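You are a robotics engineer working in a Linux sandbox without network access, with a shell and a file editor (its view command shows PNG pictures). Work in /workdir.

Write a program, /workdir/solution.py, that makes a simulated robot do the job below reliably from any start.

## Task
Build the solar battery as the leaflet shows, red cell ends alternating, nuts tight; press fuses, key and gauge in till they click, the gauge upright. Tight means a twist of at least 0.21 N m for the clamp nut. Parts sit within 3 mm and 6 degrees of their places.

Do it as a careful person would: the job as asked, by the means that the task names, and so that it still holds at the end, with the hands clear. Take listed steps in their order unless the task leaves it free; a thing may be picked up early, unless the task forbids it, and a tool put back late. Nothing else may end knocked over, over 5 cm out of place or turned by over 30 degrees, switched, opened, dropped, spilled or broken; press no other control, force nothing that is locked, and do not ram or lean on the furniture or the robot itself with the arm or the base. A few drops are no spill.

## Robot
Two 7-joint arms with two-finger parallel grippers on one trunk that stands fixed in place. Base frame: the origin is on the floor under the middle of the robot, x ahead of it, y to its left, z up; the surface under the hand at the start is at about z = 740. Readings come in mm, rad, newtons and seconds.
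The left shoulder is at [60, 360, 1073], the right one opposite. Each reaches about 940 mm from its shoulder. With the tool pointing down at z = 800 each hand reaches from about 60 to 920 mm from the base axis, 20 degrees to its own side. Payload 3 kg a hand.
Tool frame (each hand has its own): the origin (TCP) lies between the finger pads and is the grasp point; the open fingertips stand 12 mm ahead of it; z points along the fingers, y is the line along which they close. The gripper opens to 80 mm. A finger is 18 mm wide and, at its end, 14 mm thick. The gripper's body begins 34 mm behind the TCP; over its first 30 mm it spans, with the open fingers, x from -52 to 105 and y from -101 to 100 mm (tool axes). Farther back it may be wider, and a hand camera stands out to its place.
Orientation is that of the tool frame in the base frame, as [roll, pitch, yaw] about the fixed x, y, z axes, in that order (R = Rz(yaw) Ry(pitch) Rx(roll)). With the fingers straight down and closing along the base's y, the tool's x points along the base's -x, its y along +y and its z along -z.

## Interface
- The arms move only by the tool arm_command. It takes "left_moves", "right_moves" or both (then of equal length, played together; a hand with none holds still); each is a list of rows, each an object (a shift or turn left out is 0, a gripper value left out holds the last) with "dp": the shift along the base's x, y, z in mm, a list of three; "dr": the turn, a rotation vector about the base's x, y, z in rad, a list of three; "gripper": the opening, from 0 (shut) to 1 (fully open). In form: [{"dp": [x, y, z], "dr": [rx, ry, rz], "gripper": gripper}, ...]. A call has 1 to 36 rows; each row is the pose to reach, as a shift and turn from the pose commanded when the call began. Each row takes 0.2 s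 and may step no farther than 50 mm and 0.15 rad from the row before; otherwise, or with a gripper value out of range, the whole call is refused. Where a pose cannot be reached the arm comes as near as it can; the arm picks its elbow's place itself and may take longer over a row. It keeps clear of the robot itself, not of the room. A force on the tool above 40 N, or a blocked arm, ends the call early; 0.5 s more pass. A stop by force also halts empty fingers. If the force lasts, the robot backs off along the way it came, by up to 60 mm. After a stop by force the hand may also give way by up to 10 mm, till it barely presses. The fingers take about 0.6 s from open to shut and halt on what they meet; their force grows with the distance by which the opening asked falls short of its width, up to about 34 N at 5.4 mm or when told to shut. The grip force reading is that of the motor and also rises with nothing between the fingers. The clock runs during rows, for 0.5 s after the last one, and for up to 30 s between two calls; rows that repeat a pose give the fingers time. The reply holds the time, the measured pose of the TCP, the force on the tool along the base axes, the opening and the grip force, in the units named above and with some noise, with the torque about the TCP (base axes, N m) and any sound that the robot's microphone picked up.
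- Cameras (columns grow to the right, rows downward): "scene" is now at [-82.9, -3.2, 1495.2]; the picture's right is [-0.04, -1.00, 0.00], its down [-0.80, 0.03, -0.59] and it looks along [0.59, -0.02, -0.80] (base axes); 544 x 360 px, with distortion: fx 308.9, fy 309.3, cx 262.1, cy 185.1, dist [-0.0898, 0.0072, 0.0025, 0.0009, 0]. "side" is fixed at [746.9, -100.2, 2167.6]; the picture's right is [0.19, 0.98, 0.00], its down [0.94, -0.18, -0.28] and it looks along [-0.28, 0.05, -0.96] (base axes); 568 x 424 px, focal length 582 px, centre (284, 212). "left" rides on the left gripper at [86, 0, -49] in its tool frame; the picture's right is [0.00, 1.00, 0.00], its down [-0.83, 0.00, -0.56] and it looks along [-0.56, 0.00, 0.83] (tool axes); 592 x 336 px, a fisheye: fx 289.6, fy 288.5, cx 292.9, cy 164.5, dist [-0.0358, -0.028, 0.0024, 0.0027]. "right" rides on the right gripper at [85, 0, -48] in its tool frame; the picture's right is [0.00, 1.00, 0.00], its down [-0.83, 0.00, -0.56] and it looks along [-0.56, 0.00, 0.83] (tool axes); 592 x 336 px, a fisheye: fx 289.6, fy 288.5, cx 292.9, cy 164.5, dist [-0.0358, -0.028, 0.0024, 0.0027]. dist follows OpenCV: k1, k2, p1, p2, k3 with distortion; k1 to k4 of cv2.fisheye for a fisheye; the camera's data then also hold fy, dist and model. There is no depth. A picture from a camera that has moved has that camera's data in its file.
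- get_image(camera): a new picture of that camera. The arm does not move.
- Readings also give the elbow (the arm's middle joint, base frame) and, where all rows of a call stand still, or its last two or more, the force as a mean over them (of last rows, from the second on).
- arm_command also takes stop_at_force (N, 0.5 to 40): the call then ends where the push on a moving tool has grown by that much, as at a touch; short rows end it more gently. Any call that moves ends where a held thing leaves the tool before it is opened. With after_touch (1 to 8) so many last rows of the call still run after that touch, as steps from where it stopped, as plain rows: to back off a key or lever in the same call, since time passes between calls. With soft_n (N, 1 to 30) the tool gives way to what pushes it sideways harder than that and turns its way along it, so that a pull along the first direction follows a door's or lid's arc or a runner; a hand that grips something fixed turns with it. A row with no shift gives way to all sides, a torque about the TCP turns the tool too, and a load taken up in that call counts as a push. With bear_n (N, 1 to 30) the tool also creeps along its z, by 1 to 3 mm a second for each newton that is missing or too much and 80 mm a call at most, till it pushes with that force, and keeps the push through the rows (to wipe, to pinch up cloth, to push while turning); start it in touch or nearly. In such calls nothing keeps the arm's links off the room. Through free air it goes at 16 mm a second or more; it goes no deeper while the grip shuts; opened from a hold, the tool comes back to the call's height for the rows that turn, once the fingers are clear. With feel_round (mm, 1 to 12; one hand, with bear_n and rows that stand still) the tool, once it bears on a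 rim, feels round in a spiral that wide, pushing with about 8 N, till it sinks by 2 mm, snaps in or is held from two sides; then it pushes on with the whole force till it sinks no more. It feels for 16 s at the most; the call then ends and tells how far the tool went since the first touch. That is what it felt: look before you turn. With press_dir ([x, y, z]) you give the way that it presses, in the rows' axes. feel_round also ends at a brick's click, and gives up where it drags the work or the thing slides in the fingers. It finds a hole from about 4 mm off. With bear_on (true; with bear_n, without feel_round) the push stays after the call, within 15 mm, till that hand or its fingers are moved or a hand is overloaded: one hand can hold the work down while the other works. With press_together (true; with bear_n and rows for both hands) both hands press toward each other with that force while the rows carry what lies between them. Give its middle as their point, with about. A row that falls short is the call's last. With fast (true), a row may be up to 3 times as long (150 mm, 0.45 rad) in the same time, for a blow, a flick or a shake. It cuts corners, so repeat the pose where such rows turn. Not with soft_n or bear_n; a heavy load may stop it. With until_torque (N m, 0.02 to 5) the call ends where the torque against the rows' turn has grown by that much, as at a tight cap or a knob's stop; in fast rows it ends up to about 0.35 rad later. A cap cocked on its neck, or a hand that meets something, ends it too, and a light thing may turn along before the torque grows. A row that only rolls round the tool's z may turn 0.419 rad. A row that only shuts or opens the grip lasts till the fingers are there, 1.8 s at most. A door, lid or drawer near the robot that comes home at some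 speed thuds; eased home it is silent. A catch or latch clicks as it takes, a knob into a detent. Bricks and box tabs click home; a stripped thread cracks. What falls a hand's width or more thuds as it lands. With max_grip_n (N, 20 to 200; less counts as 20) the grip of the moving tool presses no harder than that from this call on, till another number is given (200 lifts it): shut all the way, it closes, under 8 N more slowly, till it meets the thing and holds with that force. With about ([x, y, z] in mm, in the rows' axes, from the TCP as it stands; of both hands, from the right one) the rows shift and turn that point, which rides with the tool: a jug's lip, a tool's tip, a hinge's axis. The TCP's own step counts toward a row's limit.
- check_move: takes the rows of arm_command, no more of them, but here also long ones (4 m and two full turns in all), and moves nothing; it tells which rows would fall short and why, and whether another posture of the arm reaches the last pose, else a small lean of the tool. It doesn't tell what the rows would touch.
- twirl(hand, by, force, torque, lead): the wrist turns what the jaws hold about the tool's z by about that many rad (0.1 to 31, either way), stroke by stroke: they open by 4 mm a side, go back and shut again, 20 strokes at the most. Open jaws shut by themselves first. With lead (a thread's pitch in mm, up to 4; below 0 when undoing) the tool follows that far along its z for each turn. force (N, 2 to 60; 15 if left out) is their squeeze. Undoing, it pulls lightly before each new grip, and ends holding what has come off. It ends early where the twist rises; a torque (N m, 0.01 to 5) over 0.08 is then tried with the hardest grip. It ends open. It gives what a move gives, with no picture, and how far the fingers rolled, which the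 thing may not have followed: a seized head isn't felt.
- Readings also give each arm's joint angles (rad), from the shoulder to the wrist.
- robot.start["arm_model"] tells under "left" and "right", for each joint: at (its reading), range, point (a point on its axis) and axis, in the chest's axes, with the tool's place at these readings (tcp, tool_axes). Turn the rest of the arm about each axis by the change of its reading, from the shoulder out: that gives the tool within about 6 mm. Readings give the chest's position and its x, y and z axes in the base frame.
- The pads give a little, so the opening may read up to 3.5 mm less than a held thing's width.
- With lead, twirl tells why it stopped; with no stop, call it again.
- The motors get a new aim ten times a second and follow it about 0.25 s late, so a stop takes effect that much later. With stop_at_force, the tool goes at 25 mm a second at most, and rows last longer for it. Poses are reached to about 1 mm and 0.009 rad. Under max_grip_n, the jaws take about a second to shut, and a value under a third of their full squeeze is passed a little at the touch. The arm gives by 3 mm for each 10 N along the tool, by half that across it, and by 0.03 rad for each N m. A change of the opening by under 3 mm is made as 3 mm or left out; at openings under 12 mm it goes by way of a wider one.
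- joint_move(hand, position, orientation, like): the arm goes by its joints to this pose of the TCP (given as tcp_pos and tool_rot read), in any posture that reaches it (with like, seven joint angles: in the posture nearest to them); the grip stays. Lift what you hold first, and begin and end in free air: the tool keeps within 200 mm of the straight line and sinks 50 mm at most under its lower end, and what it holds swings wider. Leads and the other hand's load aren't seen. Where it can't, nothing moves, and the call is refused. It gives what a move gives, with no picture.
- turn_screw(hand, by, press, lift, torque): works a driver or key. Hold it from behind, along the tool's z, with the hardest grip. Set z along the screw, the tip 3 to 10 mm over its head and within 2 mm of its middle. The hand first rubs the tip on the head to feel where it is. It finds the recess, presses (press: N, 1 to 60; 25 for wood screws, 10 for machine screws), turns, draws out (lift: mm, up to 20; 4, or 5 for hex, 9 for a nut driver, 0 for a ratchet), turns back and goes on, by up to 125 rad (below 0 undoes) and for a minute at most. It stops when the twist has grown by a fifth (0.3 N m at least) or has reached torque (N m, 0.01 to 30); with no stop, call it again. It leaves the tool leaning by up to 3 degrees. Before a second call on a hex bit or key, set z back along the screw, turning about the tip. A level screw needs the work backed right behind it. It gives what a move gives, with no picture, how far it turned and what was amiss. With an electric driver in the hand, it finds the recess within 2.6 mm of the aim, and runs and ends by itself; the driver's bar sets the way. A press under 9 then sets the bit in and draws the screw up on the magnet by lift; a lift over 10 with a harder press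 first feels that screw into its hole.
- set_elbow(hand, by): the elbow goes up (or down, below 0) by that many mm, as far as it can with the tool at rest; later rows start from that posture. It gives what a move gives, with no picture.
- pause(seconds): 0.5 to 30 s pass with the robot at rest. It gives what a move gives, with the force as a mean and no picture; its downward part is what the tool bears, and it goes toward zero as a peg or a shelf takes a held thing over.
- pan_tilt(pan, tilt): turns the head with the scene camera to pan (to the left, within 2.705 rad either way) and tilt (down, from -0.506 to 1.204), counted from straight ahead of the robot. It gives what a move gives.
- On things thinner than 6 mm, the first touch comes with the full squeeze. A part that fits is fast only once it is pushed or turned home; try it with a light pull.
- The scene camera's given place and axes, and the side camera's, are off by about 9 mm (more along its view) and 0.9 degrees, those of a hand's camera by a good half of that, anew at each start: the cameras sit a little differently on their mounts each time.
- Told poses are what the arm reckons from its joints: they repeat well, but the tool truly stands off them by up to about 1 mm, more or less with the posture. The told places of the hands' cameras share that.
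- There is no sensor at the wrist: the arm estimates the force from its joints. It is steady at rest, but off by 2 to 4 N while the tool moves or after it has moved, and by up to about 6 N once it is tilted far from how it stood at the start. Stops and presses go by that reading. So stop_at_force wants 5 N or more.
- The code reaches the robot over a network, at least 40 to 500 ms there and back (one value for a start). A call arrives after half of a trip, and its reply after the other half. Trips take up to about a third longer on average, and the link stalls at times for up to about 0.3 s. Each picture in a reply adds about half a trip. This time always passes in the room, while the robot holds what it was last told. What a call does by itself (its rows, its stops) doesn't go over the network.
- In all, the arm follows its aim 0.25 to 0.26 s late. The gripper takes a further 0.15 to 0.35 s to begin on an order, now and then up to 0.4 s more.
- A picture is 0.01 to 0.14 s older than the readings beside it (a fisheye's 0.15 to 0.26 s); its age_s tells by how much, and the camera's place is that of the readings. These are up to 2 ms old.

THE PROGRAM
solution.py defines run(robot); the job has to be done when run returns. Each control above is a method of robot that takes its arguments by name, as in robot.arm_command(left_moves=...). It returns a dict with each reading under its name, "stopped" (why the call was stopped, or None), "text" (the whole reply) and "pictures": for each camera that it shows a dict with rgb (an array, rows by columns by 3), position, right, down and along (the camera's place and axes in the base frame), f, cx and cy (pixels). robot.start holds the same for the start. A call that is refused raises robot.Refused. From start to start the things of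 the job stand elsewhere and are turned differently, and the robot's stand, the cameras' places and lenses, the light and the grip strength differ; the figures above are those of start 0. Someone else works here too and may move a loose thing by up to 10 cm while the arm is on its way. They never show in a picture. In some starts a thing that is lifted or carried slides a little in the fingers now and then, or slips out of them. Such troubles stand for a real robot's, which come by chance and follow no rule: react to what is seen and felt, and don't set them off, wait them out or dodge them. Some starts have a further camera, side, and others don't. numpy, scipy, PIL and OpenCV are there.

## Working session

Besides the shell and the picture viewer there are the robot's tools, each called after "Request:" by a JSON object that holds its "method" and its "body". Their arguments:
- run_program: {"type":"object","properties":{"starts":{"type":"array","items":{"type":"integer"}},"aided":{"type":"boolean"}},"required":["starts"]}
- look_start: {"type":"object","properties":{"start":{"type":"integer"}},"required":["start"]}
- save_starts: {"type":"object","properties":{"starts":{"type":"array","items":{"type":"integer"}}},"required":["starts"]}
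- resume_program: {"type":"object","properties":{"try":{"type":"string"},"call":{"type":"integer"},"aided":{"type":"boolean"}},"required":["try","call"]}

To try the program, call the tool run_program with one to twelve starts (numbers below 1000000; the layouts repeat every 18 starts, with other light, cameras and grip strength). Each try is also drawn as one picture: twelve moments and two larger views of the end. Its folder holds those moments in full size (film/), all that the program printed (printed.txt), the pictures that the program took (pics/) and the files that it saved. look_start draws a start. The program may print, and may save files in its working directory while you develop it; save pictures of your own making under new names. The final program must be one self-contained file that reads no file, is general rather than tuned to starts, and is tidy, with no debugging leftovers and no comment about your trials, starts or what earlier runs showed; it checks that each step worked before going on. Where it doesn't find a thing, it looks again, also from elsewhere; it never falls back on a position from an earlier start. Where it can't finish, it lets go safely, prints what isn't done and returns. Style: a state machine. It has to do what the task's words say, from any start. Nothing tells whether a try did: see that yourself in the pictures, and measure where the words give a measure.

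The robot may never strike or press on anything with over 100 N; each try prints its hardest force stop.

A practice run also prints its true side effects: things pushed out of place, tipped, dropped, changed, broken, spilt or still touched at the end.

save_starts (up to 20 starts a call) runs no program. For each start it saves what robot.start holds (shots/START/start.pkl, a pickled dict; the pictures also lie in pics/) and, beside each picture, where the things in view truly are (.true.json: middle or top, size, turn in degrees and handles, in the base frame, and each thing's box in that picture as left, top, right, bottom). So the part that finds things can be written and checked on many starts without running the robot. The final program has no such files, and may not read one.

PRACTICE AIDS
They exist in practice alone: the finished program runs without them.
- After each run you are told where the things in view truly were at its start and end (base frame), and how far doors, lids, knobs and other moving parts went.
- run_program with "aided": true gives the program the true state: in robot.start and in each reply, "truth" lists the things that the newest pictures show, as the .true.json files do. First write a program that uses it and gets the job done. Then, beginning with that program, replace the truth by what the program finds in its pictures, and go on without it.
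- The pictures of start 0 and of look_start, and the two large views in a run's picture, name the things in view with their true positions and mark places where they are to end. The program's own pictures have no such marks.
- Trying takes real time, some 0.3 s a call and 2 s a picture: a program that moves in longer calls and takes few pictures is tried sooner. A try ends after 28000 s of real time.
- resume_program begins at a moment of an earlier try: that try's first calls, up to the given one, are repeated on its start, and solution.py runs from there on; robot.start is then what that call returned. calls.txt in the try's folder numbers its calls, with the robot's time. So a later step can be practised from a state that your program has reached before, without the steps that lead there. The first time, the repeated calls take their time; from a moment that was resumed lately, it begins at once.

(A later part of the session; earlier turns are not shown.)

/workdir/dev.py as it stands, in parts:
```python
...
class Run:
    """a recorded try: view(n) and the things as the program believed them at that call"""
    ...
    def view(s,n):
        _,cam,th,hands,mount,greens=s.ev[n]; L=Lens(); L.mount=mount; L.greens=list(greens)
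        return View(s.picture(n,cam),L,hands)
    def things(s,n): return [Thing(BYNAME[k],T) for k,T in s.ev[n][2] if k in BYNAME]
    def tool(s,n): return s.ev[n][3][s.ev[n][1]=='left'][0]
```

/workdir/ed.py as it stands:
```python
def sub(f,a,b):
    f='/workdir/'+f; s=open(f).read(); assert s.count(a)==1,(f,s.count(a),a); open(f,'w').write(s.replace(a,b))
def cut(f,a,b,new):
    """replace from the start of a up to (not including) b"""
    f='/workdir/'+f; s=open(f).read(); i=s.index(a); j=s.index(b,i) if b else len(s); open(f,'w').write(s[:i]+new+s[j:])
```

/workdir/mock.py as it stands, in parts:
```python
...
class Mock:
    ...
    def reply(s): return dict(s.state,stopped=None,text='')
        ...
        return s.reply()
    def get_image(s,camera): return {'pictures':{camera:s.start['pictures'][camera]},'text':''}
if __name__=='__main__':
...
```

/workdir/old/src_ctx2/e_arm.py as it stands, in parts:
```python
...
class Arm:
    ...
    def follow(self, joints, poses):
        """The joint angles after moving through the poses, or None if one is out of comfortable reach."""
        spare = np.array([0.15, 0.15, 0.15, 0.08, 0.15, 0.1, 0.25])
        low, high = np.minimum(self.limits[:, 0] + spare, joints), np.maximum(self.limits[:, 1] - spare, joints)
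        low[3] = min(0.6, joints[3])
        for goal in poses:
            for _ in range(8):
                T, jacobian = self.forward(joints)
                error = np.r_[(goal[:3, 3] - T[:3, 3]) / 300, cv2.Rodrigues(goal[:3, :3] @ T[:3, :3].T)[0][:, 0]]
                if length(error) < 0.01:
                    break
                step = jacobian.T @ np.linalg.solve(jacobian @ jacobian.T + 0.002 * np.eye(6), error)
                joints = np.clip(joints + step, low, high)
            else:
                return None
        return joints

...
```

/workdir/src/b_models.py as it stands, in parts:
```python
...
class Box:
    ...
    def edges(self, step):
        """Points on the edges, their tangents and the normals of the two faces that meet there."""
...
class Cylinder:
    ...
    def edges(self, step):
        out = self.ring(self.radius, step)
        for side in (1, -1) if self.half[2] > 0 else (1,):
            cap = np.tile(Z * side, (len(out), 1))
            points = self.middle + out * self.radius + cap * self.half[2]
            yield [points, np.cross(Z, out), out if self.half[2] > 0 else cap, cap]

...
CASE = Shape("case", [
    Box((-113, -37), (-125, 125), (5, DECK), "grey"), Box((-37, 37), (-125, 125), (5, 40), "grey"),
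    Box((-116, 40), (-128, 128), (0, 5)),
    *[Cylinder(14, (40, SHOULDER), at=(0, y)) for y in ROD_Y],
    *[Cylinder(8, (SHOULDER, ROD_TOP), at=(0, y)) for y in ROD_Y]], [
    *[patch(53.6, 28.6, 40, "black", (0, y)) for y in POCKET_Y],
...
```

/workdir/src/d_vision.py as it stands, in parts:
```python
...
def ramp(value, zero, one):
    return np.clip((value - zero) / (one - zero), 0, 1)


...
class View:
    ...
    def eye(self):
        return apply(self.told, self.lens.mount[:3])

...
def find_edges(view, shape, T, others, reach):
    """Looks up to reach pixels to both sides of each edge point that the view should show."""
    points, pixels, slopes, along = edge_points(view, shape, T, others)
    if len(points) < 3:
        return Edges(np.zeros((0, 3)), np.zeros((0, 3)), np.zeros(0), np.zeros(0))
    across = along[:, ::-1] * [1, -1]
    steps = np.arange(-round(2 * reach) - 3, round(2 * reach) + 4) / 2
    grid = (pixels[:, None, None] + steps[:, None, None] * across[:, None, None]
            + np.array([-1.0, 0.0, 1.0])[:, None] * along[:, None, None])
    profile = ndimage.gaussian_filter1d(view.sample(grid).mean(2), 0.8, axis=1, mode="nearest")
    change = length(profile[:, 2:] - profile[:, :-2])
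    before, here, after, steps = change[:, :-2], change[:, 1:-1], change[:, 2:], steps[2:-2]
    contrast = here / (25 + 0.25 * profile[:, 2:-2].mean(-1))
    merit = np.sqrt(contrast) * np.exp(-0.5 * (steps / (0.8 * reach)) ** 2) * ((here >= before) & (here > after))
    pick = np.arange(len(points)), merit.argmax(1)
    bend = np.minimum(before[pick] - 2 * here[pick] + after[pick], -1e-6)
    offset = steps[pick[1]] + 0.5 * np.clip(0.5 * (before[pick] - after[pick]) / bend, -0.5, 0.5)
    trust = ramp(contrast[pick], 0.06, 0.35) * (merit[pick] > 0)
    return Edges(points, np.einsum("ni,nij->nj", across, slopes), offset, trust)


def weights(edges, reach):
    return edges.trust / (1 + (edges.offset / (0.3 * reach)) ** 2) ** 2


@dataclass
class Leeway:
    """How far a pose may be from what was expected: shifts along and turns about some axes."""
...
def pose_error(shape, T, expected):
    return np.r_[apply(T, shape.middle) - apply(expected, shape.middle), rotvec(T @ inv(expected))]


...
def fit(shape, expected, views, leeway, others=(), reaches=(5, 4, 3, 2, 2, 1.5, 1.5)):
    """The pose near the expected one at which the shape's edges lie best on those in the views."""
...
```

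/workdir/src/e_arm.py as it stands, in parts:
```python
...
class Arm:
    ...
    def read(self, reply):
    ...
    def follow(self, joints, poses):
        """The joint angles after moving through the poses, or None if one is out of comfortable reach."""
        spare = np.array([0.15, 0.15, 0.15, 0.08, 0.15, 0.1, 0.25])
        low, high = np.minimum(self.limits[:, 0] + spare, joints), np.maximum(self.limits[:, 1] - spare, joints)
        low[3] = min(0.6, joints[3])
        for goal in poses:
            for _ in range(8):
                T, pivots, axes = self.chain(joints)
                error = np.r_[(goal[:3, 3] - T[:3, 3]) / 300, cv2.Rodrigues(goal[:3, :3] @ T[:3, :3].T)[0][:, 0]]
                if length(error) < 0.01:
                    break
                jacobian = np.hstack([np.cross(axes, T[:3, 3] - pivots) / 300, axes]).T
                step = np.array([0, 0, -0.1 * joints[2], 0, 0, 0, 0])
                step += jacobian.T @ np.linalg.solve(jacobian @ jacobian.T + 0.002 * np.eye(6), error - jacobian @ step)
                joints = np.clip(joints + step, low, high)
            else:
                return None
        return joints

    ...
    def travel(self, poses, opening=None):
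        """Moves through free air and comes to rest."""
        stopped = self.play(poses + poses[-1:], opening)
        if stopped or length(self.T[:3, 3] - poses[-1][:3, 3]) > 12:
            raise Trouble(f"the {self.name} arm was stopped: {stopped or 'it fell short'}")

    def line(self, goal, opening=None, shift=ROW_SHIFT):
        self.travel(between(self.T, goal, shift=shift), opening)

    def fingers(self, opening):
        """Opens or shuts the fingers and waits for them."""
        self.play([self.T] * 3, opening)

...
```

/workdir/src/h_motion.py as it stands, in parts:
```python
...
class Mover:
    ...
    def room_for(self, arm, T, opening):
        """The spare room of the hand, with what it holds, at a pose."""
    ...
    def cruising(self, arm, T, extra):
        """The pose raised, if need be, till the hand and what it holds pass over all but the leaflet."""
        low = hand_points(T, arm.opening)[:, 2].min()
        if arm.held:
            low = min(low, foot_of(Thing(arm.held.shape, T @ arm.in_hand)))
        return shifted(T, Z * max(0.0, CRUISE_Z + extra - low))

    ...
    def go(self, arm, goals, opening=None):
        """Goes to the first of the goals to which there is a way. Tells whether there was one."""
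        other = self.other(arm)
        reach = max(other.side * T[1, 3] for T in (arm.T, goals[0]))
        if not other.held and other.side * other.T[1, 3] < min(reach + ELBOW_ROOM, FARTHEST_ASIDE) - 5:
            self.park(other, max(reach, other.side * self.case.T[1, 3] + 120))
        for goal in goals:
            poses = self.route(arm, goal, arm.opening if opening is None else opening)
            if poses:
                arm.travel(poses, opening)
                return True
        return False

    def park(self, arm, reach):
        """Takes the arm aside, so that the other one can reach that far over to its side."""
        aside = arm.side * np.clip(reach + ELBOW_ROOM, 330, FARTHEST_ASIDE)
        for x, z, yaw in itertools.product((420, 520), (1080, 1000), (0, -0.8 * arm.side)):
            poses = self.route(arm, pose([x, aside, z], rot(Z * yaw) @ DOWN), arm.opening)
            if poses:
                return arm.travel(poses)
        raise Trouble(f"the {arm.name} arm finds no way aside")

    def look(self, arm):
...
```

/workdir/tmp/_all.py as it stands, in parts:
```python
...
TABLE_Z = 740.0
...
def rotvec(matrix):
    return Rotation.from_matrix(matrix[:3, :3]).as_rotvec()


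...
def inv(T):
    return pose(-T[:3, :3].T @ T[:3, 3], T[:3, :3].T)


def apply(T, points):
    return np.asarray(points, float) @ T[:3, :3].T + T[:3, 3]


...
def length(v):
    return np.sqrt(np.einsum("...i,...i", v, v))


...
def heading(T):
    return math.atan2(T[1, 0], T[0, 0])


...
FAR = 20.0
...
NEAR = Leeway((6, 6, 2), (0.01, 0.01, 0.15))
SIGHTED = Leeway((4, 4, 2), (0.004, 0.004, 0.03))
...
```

```bash
cd /workdir; export OMP_NUM_THREADS=1 OPENBLAS_NUM_THREADS=1; python3 - <<'E'
from ed import *
sub('src/e_arm.py',"""                step = np.array([0, 0, -0.1 * joints[2], 0, 0, 0, 0])
                step += jacobian.T @ np.linalg.solve(jacobian @ jacobian.T + 0.002 * np.eye(6), error - jacobian @ step)
""","""                step = jacobian.T @ np.linalg.solve(jacobian @ jacobian.T + 0.002 * np.eye(6), error)
""")
sub('src/e_arm.py',"    def fingers(self","""    def usual_posture(self):
        \"\"\"The joint angles that the planner expects at the tool's pose, if the arm has drifted away from them.\"\"\"
        course = self.course(*self.ready, self.T)
        return course[1] if course and np.abs(course[1] - self.joints).max() > 0.35 else None

    def take_posture(self, joints):
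        orientation = Rotation.from_matrix(self.T[:3, :3]).as_euler("xyz")
        try:
            self.read(self.robot.joint_move(hand=self.name, position=self.T[:3, 3].tolist(),
                                            orientation=orientation.tolist(), like=joints.tolist()))
        except self.robot.Refused:
            pass

    def fingers(self""")
sub('src/h_motion.py',"""        for goal in goals:
            poses = self.route""","""        self.straighten(arm)
        for goal in goals:
            poses = self.route""")
sub('src/h_motion.py',"    def park(","""    def straighten(self, arm):
        \"\"\"The elbow creeps round as the arm works; this brings it back, with the empty hand well clear of all.\"\"\"
        if not any(each.held for each in self.arms) and arm.usual_posture() is not None:
            high = self.cruising(arm, arm.T, 50)
            if self.room_for(arm, high, arm.opening) >= FAR and arm.follow(arm.joints, [high]) is not None:
                arm.line(high)
                if (joints := arm.usual_posture()) is not None:
                    arm.take_posture(joints)

    def park(""")
sub('src/h_motion.py',"                return arm.travel(poses)\n","                arm.travel(poses)\n                return self.straighten(arm)\n")
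sub('src/h_motion.py',"if not any(each.held for each in self.arms) and arm.usual_posture() is not None:","if not arm.held and arm.usual_posture() is not None:")
sub('src/d_vision.py',"    trust = ramp(contrast[pick], 0.06, 0.35) * (merit[pick] > 0)\n","    trust = ramp(contrast[pick], 0.06, 0.35) * (merit[pick] > 0)\n")
sub('src/d_vision.py','''def weights(edges, reach):
    return edges.trust / (1 + (edges.offset / (0.3 * reach)) ** 2) ** 2
''','''def weights(edges, reach):
    """Edges that lie far off count less, and so do those down at the table, where shadows pass for edges."""
    clear = 0.05 + ramp(edges.points[:, 2] - TABLE_Z, 1.5, 4)
    return edges.trust * clear / (1 + (edges.offset / (0.3 * reach)) ** 2) ** 2
''')
sub('mock.py',"    def get_image","""    def joint_move(s,hand,position,orientation,like):
        s.arms[hand].joints=np.array(like); s.state[hand+'_joint angles']=like; s.calls+=1; return s.reply()
    def get_image""")
E
cat > t9.py <<'E'
from dev import *
R=Run('010'); NEAR=Leeway((6,6,2),(0.01,0.01,0.15))
for name,ns in [('red fuse',(44,46,49)),('blue fuse',(85,87,90)),('pressure plate',(122,124,127)),('yellow fuse',(139,141,144)),('key',(178,180,183)),('gauge',(217,219,222)),('insulating plate',(243,245,248))]:
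    th=R.things(ns[0]); tool=R.tool(ns[-1]); p=min((t for t in th if t.shape.name==name),key=lambda t:length(t.middle-tool[:3,3])); o=[t for t in th if t is not p]
    vs=[R.view(n) for n in ns]; line=f'{name:17}'
    for sel in (vs[:1],vs[:2],vs,vs[1:2],vs[2:]):
        T=fit(p.shape,p.T,sel,NEAR,o,(6,5,4,3,2,2,1.5)); line+=f'{pose_error(p.shape,T,p.T)[:3]} '
    print(line)
for ns in [(69,71),(109,111),(163,165),(203,205),(227,229),(253,255)]:
    th=R.things(ns[0]); vs=[R.view(n) for n in ns]; line=''
    for sel in (vs[:1],vs,vs[1:]):
        T=fit(CASE,th[0].T,sel,SIGHTED,th[1:],(5,4,3,2,2,1.5)); line+=f'{apply(T,apply(inv(th[0].T),R.tool(ns[1])[:3,3]))-R.tool(ns[1])[:3,3]} {np.degrees(rotvec(T@inv(th[0].T)))} '
    print(ns,line)
print(th[0].T[:3,3],heading(th[0].T))
E
python3 t9.py
```

```text
red fuse         [ 0.12 -0.68 -0.13] [ 1.02 -1.05 -1.83] [ 0.2  -0.64 -0.5 ] [-0.21 -0.82 -1.03] [ 1.47 -0.64 -0.6 ] 
blue fuse        [-0.23 -0.13 -0.75] [-0.23  0.18 -1.21] [-0.56 -0.14 -0.7 ] [-0.31  0.15 -1.18] [-0.68 -0.13 -0.58] 
pressure plate   [-0.17 -0.11  0.11] [-0.21 -0.3  -0.26] [-0.22 -0.35 -0.33] [-0.22 -0.36 -0.34] [-0.27 -0.38 -0.33] 
yellow fuse      [-0.93 -0.42 -0.93] [-1.69 -0.58 -1.89] [-0.52 -0.95 -0.43] [-0.58 -1.06 -1.08] [-1.03 -0.86 -0.53] 
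key              [ 0.36 -0.66 -1.36] [ 0.69 -0.76 -1.82] [-0.11 -0.42 -0.59] [ 1.38 -0.95 -2.5 ] [ 0.08 -0.22 -0.56] 
gauge            [ 0.33  0.15 -2.08] [ 0.39  0.29 -1.75] [-0.2   0.6  -0.65] [ 0.98 -0.   -2.28] [ 0.4   0.19 -0.83] 
insulating plate [ 0.42 -0.93 -0.1 ] [ 0.1  -0.18 -0.01] [ 0.   -0.02 -0.02] [ 0.03  0.17 -0.17] [-0.05 -0.03 -0.03] 
(69, 71) [-0.06  0.34 -0.2 ] [ 0.04  0.01 -0.04] [-0.05  0.28 -0.15] [-0.    0.06 -0.06] [-0.1   0.27 -0.1 ] [-0.04  0.05 -0.1 ] 
(109, 111) [-0.01  0.17 -0.18] [ 0.03  0.11 -0.04] [ 0.06  0.11 -0.  ] [ 0.05  0.12 -0.06] [ 0.03 -0.2  -0.06] [ 0.02  0.04 -0.05] 
(163, 165) [ 0.26  0.02 -0.59] [ 0.07  0.06 -0.07] [ 0.28  0.09 -0.12] [ 0.09  0.12 -0.07] [ 0.24  0.08 -0.05] [ 0.03  0.1  -0.08] 
(203, 205) [ 0.13 -0.05 -0.67] [ 0.07  0.13 -0.03] [0.08 0.2  0.11] [ 0.06  0.12 -0.09] [0.1  0.15 0.13] [ 0.06  0.08 -0.07] 
(227, 229) [-0.19  1.    0.18] [ 0.11  0.06 -0.15] [-0.13  0.52 -0.07] [ 0.11  0.09 -0.14] [-0.14  0.33 -0.2 ] [ 0.1   0.07 -0.11] 
(253, 255) [ 0.19 -0.17 -0.  ] [-0.14 -0.01 -0.12] [ 0.13 -0.01 -0.04] [-0.2   0.03 -0.14] [ 0.06 -0.01 -0.13] [-0.13  0.05 -0.13] 
[520.37  -0.04 739.6 ] 0.0002278102790748569
```

```bash
cd /workdir && wc -l src/*.py *.py && ls
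```

```text
    99 src/a_geometry.py
   294 src/b_models.py
    58 src/c_hand.py
   400 src/d_vision.py
   147 src/e_arm.py
    68 src/f_room.py
   161 src/g_finder.py
   120 src/h_motion.py
   201 src/i_plan.py
   217 src/j_job.py
    49 base.py
    12 build.py
    71 dev.py
    74 devrun.py
     5 ed.py
    26 ex1.py
    22 ex2.py
    73 geo.py
    10 lg.py
    36 mock.py
    47 sfm.py
    23 smoke.py
  1828 solution.py
    11 t1.py
    12 t2.py
    10 t3.py
    20 t4.py
    17 t5.py
    23 t6.py
     4 t6split.py
     9 t7.py
    14 t8.py
    14 t9.py
     9 up.py
    11 vw.py
    12 x_dbg.py
  4207 total
base.py
build.py
dev.py
devrun.py
ed.py
ex1.py
ex2.py
geo.py
lg.py
mock.py
old
pics
runs
sfm.py
shots
smoke.py
solution.py
src
start0
t1.py
t2.py
t3.py
t4.py
t5.py
t6.py
t6split.py
t7.py
t8.py
t9.py
tmp
up.py
vw.py
x_dbg.py
```

```bash
cd /workdir && cat src/a_geometry.py src/b_models.py
```

```text
"""Builds the solar battery of the leaflet with two arms and their hand cameras.

Every thing is known by a model of boxes and cylinders. Colour finds a thing, its edges give its pose, and the same
models keep the hands clear. A state machine takes the parts in the leaflet's order and checks each one.
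Lengths are in mm, angles in rad; a pose is a 4 x 4 matrix in the robot's base frame.
"""
import itertools
import math
from dataclasses import dataclass, field
from functools import cache, cached_property

import cv2
import numpy as np
from scipy import ndimage
from scipy.optimize import least_squares
from scipy.spatial import ConvexHull, cKDTree
from scipy.spatial.transform import Rotation

TABLE_Z = 740.0
PI = math.pi
X, Y, Z = np.eye(3)
DOWN = np.diag([-1.0, 1.0, -1.0])


# ---------------------------------------------------------------- geometry

def rot(vector):
    return cv2.Rodrigues(np.asarray(vector, float))[0]


def rotvec(matrix):
    return Rotation.from_matrix(matrix[:3, :3]).as_rotvec()


def pose(place=(0, 0, 0), axes=None):
    T = np.eye(4)
    T[:3, 3] = place
    if axes is not None:
        T[:3, :3] = axes
    return T


def inv(T):
    return pose(-T[:3, :3].T @ T[:3, 3], T[:3, :3].T)


def apply(T, points):
    return np.asarray(points, float) @ T[:3, :3].T + T[:3, 3]


def shifted(T, by):
    return pose(T[:3, 3] + by, T[:3, :3])


def turned(T, by, about):
    R = rot(by)
    return pose(about + R @ (T[:3, 3] - about), R @ T[:3, :3])


def length(v):
    return np.sqrt(np.einsum("...i,...i", v, v))


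def unit(v):
    v = np.asarray(v, float)
    return v / np.maximum(length(v), 1e-9)[..., None]


def angle(a, b):
    return math.acos(float(np.clip(unit(a) @ unit(b), -1, 1)))


def wrap(a):
    return (a + PI) % (2 * PI) - PI


def swing(a, b):
    """The smallest turn that takes direction a to direction b."""
    return unit(np.cross(a, b)) * angle(a, b)


def heading(T):
    return math.atan2(T[1, 0], T[0, 0])


def spread(low, high, step):
    """The middles of the pieces, each about a step long, between low and high."""
    n = max(1, round((high - low) / step))
    return low + (np.arange(n) + 0.5) * (high - low) / n


def fenced(low, high, step):
    """Points at most a step apart from low to high, both included."""
    return np.linspace(low, high, max(1, math.ceil((high - low) / step)) + 1)


def lattice(*axes):
    return np.stack(np.meshgrid(*axes, indexing="ij"), -1).reshape(-1, len(axes))


# ---------------------------------------------------------------- shapes

class Box:
    def __init__(self, x, y, z, colour=None):
        self.low, self.high = np.array([x, y, z], float).T
        self.middle, self.half = (self.low + self.high) / 2, (self.high - self.low) / 2
        self.colour = colour

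    def distance(self, points):
        d = np.abs(points - self.middle) - self.half
        return length(np.maximum(d, 0)) + np.minimum(d.max(-1), 0)

    def span(self, start, way):
        """Where the lines start + t * way enter and leave."""
        way = np.where(np.abs(way) < 1e-9, 1e-9, way)
        a, b = (self.low - start) / way, (self.high - start) / way
        return np.minimum(a, b).max(-1), np.maximum(a, b).min(-1)

    def faces(self, step, spacing=spread):
        """Points on the surface, their normals and the area that each stands for."""
        for k, side in itertools.product(range(3), (-1, 1)):
            if self.half[k] == 0 and side < 0:
                continue
            axes = [spacing(lo, hi, step) for lo, hi in zip(self.low, self.high)]
            axes[k] = [self.middle[k] + side * self.half[k]]
            points = lattice(*axes)
            area = 4 * np.prod(np.delete(self.half, k))
            if area > 0:
                yield points, np.tile(np.eye(3)[k] * side, (len(points), 1)), area / len(points)

    def edges(self, step):
        """Points on the edges, their tangents and the normals of the two faces that meet there."""
        flat = self.half[2] == 0
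        for k, si, sj in itertools.product(range(3), (-1, 1), (-1, 1)):
            i, j = [n for n in range(3) if n != k]
            if self.half[k] < 1.5 or (flat and sj < 0):
                continue
            along = spread(self.low[k] + 0.7, self.high[k] - 0.7, step)
            points = np.tile(self.middle, (len(along), 1))
            points[:, k] = along
            points[:, i] += si * self.half[i]
            points[:, j] += sj * self.half[j]
            e = np.eye(3)
            yield [points] + [np.tile(v, (len(along), 1)) for v in (e[k], Z if flat else e[i] * si, e[j] * sj)]


class Cylinder:
    """Its axis is along z."""

    def __init__(self, diameter, z, colour=None, at=(0, 0)):
        self.radius, self.colour = diameter / 2, colour
        self.low = np.array([at[0] - self.radius, at[1] - self.radius, z[0]], float)
        self.high = np.array([at[0] + self.radius, at[1] + self.radius, z[1]], float)
        self.middle, self.half = (self.low + self.high) / 2, (self.high - self.low) / 2

    def distance(self, points):
        q = points - self.middle
        d = np.stack([length(q[..., :2]) - self.radius, np.abs(q[..., 2]) - self.half[2]], -1)
        return length(np.maximum(d, 0)) + np.minimum(d.max(-1), 0)

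    def span(self, start, way):
        q = start - self.middle
        a = np.maximum(np.sum(way[..., :2] ** 2, -1), 1e-9)
        b = np.sum(q[..., :2] * way[..., :2], -1)
        square = b * b - a * (np.sum(q[..., :2] ** 2, -1) - self.radius ** 2)
        root = np.sqrt(np.maximum(square, 0))
        rise = np.where(np.abs(way[..., 2]) < 1e-9, 1e-9, way[..., 2])
        lo, hi = (-self.half[2] - q[..., 2]) / rise, (self.half[2] - q[..., 2]) / rise
        enter = np.maximum((-b - root) / a, np.minimum(lo, hi))
        leave = np.minimum((-b + root) / a, np.maximum(lo, hi))
        return enter, np.where(square > 0, leave, -np.inf)

    def ring(self, radius, step):
        a = np.arange(n := max(8, round(2 * PI * radius / step))) * 2 * PI / n
        return np.stack([np.cos(a), np.sin(a), 0 * a], -1)

    def faces(self, step, spacing=spread):
        if self.half[2] > 0:
            out, rise = self.ring(self.radius, step), spacing(-self.half[2], self.half[2], step)
            points = (self.middle + out * self.radius + rise[:, None, None] * Z).reshape(-1, 3)
            yield points, np.tile(out, (len(rise), 1)), 4 * PI * self.radius * self.half[2] / len(points)
        disc = lattice(*[spread(-self.radius, self.radius, min(step, self.radius))] * 2, [0])
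        disc = disc[length(disc) < self.radius]
        for side in (1, -1) if self.half[2] > 0 else (1,):
            normals = np.tile(Z * side, (len(disc), 1))
            yield self.middle + disc + normals * self.half[2], normals, PI * self.radius ** 2 / len(disc)

    def edges(self, step):
        out = self.ring(self.radius, step)
        for side in (1, -1) if self.half[2] > 0 else (1,):
            cap = np.tile(Z * side, (len(out), 1))
            points = self.middle + out * self.radius + cap * self.half[2]
            yield [points, np.cross(Z, out), out if self.half[2] > 0 else cap, cap]

    def outline(self, eye, step):
        """The two lines along which the mantle is seen edge-on from the eye."""
        toward = (eye - self.middle) * [1, 1, 0]
        rise = spread(0.7 - self.half[2], self.half[2] - 0.7, step)
        if self.half[2] < 1.5 or length(toward) < 1.2 * self.radius:
            return
        for side in (-1, 1):
            out = rot(Z * side * math.acos(self.radius / length(toward))) @ unit(toward)
            yield self.middle + out * self.radius + rise[:, None] * Z, np.tile(Z, (len(rise), 1)), out


def box(sx, sy, z, colour=None, at=(0, 0)):
    return Box((at[0] - sx / 2, at[0] + sx / 2), (at[1] - sy / 2, at[1] + sy / 2), z, colour)


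def patch(sx, sy, z, colour, at=(0, 0)):
    return box(sx, sy, (z, z), colour, at)


def spot(diameter, z, colour, at=(0, 0)):
    return Cylinder(diameter, (z, z), colour, at)


@dataclass(eq=False)
class Grip:
    """A way to hold a part: the tool's pose in the part's frame, and the width between the pads."""
    T: np.ndarray
    width: float
    cost: float


def grips(tips, closing, approach, width, leans=(), cost=0.0, turns=2):
    """The fingers come along approach till their tips reach a point, at each of the turns about that line and
    leaning either way about the line along which they close."""
    found = []
    for k, lean in itertools.product(range(turns), (0, *leans, *-np.array(leans))):
        y = rot(approach * 2 * PI * k / turns) @ closing
        z = rot(y * lean) @ approach
        pad = np.array(tips) - approach * (9 * math.cos(lean) + 8.5 * abs(math.sin(lean)))
        found.append(Grip(pose(pad - 3 * z, np.array([np.cross(y, z), y, z]).T), width, cost + 6 * abs(lean)))
    return found


class Shape:
    """A rigid thing, upright as in the leaflet, with its origin under its middle.

    marks are flat patches and holes on faces that look up. rests are the turns in which it can lie, the usual one
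    first. folds is the number of turns about z that leave it alike, 0 for a round thing.
    """

    def __init__(self, name, solids, marks=(), step=2.5, folds=1, rests=((0, 0, 0),), grips=()):
        self.name, self.solids, self.marks, self.step = name, solids, marks, step
        self.folds, self.rests, self.grips = folds, [rot(r) for r in rests], grips
        self.low, self.high = np.min([s.low for s in solids], 0), np.max([s.high for s in solids], 0)
        self.middle, self.radius = (self.low + self.high) / 2, length(self.high - self.low) / 2
        self.colour = max(solids, key=lambda s: np.prod(s.half)).colour
        self.wires = [np.vstack([p for p, _, _ in s.faces(12, fenced)]) for s in solids]
        self.hull = np.vstack([p for s in solids for p, _, _ in s.faces(max(4, step), fenced)])
        self.hull = self.hull[self.distance(self.hull) > -0.1]

        edges = [np.vstack(c) for c in zip(*(e for s in (*solids, *marks) for e in s.edges(step)))]
        bare = self.distance(edges[0] + 0.3 * (edges[2] + edges[3])) > 0.1
        self.edge, self.tangent, self.face_a, self.face_b = (c[bare] for c in edges)

        skin = []
        for solid in (*solids, *marks):
            for points, normals, area in solid.faces(1.2 * step):
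                keep = self.distance(points + 0.3 * normals) > 0.1
                for mark in marks[marks.index(solid) + 1:] if solid in marks else marks:
                    keep &= mark.distance(points) > 0.05
                if solid.colour and keep.any():
                    n = keep.sum()
                    skin.append((points[keep], normals[keep], np.full(n, area), np.full(n, COLOURS.index(solid.colour))))
        self.skin, self.normal, self.area, self.paint = (np.concatenate(c) for c in zip(*skin))

    def distance(self, points):
        return np.min([s.distance(points) for s in self.solids], 0)

    def hides(self, points, eye):
        """Which points (in the shape's frame) it hides from the eye."""
        way, hidden = eye - points, np.zeros(len(points), bool)
        for solid in self.solids:
            enter, leave = solid.span(points, way)
            hidden |= (leave > np.maximum(enter, 0)) & (enter < 1)
        return hidden

    def contours(self, eye):
        """The points on edges and outlines that the eye sees, and their tangents, in the shape's frame."""
        look = unit(eye - self.edge)
        a, b = np.sum(look * self.face_a, 1), np.sum(look * self.face_b, 1)
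        facing = np.maximum(a, b) > 0.12
        points, tangents = [self.edge[facing]], [self.tangent[facing]]
        lifted = [(self.edge + 0.3 * (self.face_a + self.face_b))[facing]]
        for solid in self.solids:
            if isinstance(solid, Cylinder):
                for line, along, out in solid.outline(eye, self.step):
                    points.append(line)
                    tangents.append(along)
                    lifted.append(line + 0.3 * out)
        seen = ~self.hides(np.vstack(lifted), eye)
        return np.vstack(points)[seen], np.vstack(tangents)[seen]


# ---------------------------------------------------------------- the things of the job

COLOURS = ["table", "red", "orange", "yellow", "lime", "blue", "wood", "black", "grey", "white", "brass", "metal"]

DECK, FLOOR, SHOULDER, ROD_TOP = 32.0, 8.0, 135.0, 162.0
SOCKET_X = -80.0
FUSE_Y = {"red": 98.0, "blue": 52.0, "yellow": 6.0}
KEY_Y, GAUGE_Y = -46.0, -100.0
POCKET_Y, SLOT_Y, ROD_Y = (66.0, 22.0, -22.0, -66.0), (44.0, 0.0, -44.0), (110.0, -110.0)
POST_X, WASHER_TOP = 15.0, 107.0
RACK_FLOOR, RACK_Y = 5.0, (45.0, 0.0, -45.0)

CASE = Shape("case", [
    Box((-113, -37), (-125, 125), (5, DECK), "grey"), Box((-37, 37), (-125, 125), (5, 40), "grey"),
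    Box((-116, 40), (-128, 128), (0, 5)),
    *[Cylinder(14, (40, SHOULDER), at=(0, y)) for y in ROD_Y],
    *[Cylinder(8, (SHOULDER, ROD_TOP), at=(0, y)) for y in ROD_Y]], [
    *[patch(53.6, 28.6, 40, "black", (0, y)) for y in POCKET_Y],
    *[patch(59.4, 9.4, 40, "black", (0, y)) for y in SLOT_Y],
    *[patch(4, 23, DECK, "black", (SOCKET_X, y)) for y in FUSE_Y.values()],
    *[patch(13, 40, DECK, colour, (SOCKET_X - 23, y)) for colour, y in FUSE_Y.items()],
    spot(12.8, DECK, "black", (SOCKET_X, KEY_Y)), spot(30.8, DECK, "black", (SOCKET_X, GAUGE_Y))], step=5)
BLOCK = Shape("wooden block", [box(50, 200, (0, 22), "wood")], step=5, folds=2)
RACK = Shape("rack", [box(80, 140, (0, 20), "wood")], step=5, folds=2)
FULL_RACK = Shape(
    "full rack", [*RACK.solids, *[box(58, 8, (20, RACK_FLOOR + 75), "lime", (0, y)) for y in RACK_Y]], step=5, folds=2)
LEAFLET = Shape("leaflet", [box(300, 420, (0, 4), "metal")], step=10, rests=[(0, -PI / 3, 0)])

LEANS = (0.15, 0.3, 0.45)
FUSES = {colour: Shape(
    colour + " fuse", [box(9, 29, (12, 34), colour), *[box(2, 8, (0, 12), "metal", (0, y)) for y in (-7, 7)]],
    step=2, folds=2, rests=[(0, PI / 2, 0), (PI / 2, 0, 0), (PI, 0, 0)],
    grips=[*grips((0, 0, 18), X, -Z, 9, LEANS), *grips((0, 0, 23), Y, -Z, 29, LEANS, 6),
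           *[grip for s in (-1, 1) for z, cost in ((12, 1.5), (15, 0.7), (18, 0), (24, 0.5))
             for grip in grips((3 * s, 0, z), Y, s * X, 29, LEANS, cost)],
           *[grip for s in (-1, 1) for grip in grips((3 * s, 0, 17), Z, s * X, 34, LEANS, 4)]]) for colour in FUSE_Y}
KEY = Shape(
    "key", [box(10, 34, (19, 37), "red"), Cylinder(22, (16, 19), "red"), Cylinder(12, (0, 16), "red")],
    step=2, folds=2, rests=[(0, 1.89, 0), (PI / 2, 0, 0), (PI, 0, 0)],
    grips=[*grips((0, 0, 21), X, -Z, 10, LEANS),
           *[grip for s in (-1, 1) for z, depth, cost in ((21, 7.5, 1), (24, 6.5, 0.5), (27, 5.5, 0), (24, 4, 2))
             for grip in grips((depth * s, 0, z), Y, s * X, 34, (0.15, 0.32, 0.5), cost)],
           *[grip for s in (-1, 1) for grip in grips((4 * s, 0, 18.5), Z, s * X, 37, LEANS, 6)]])
GAUGE = Shape(
    "gauge", [Cylinder(38, (14, 26), "black"), Cylinder(30, (0, 14), "black")], [spot(33, 26, "white")],
    folds=0, rests=[(0, 0, 0), (PI, 0, 0), (0, PI / 2, 0)], grips=grips((0, 0, 16.5), Y, -Z, 38, LEANS[:2], turns=16))
INSULATOR = Shape(
    "insulating plate", [box(58, 8, (0, 75), "lime")], step=4, folds=2, rests=[(0, 0, 0), (PI / 2, 0, 0)],
    grips=[*grips((0, 0, 56), X, -Z, 58, LEANS),
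           *[grip for x in (0, -18, 18) for grip in grips((x, 0, 56), Y, -Z, 8, LEANS, 1 + abs(x) / 9)]])
CELL = Shape(
    "cell", [box(52, 27, (0, 105), "blue"),
             *[Cylinder(14, (105, WASHER_TOP), "metal", (x, 0)) for x in (-POST_X, POST_X)],
             *[Cylinder(6, (WASHER_TOP, 117), "metal", (x, 0)) for x in (-POST_X, POST_X)]],
    [patch(26, 27, 105, "red", (-13, 0)), patch(26, 27, 105, "black", (13, 0))], step=3.5,
    rests=[(0, 0, 0), (PI / 2, 0, 0), (-PI / 2, 0, 0), (0, PI / 2, 0), (0, -PI / 2, 0)],
    grips=[*grips((0, 0, 84), X, -Z, 52, LEANS),
           *[grip for x in (0, -12, 12) for grip in grips((x, 0, 86), Y, -Z, 27, LEANS, 1 + abs(x) / 3)]])
LINK = Shape(
    "link", [box(14, 18, (3, 19), "orange"), box(15, 62, (0, 3), "orange")],
    [spot(8.2, 3, None, (0, y)) for y in (-22, 22)], step=2, folds=2, rests=[(0, 0, 0), (0, PI / 2, 0), (0, PI, 0)],
    grips=[*grips((0, 0, 5), X, -Z, 14, LEANS), *grips((0, 0, 5), Y, -Z, 18, LEANS, 3)])
TERMINALS = {colour: Shape(
    colour + " terminal", [Cylinder(18, (0, 17), colour), Cylinder(12, (17, 35), colour), Cylinder(8, (35, 42), "brass")],
    step=2, folds=0, rests=[(0, 0, 0), (0, PI / 2, 0)],
    grips=grips((0, 0, 18.5), Y, -Z, 12, LEANS[:2], turns=12)) for colour in ("red", "black")}
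PRESSURE_PLATE = Shape(
    "pressure plate", [box(54, 248, (0, 12), "white")],
    [*[spot(9.6, 12, None, (0, y)) for y in ROD_Y], *[spot(15, 12, None, (-POST_X, y)) for y in (66, -66)],
     patch(16, 16, 12, "red", (8, 66)), patch(16, 16, 12, "black", (8, -66))], step=4,
    grips=[grip for y in (0, -12, 12) for grip in grips((0, y, 1.5), X, -Z, 54, LEANS[:2], abs(y) / 3)])
NUT = Shape(
    "nut", [Cylinder(30, (4, 17), "black"), Cylinder(18, (0, 4))], [spot(8.8, 17, "black")],
    step=2, folds=0, rests=[(0, 0, 0), (PI, 0, 0), (0, PI / 2, 0)], grips=grips((0, 0, 5), Y, -Z, 30, turns=12))


@dataclass(eq=False)
class Thing:
    shape: Shape
    T: np.ndarray
    fitted: bool = False
    quality: float = 0.0

    @property
    def middle(self):
        return apply(self.T, self.shape.middle)

    def hides(self, points, eye):
        way = eye - points
        t = np.clip(np.sum((self.middle - points) * way, 1) / np.sum(way * way, 1), 0, 1)
        near = length(points + t[:, None] * way - self.middle) < self.shape.radius
        if near.any():
            back = inv(self.T)
            near[near] = self.shape.hides(apply(back, points[near]), apply(back, eye))
        return near
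```

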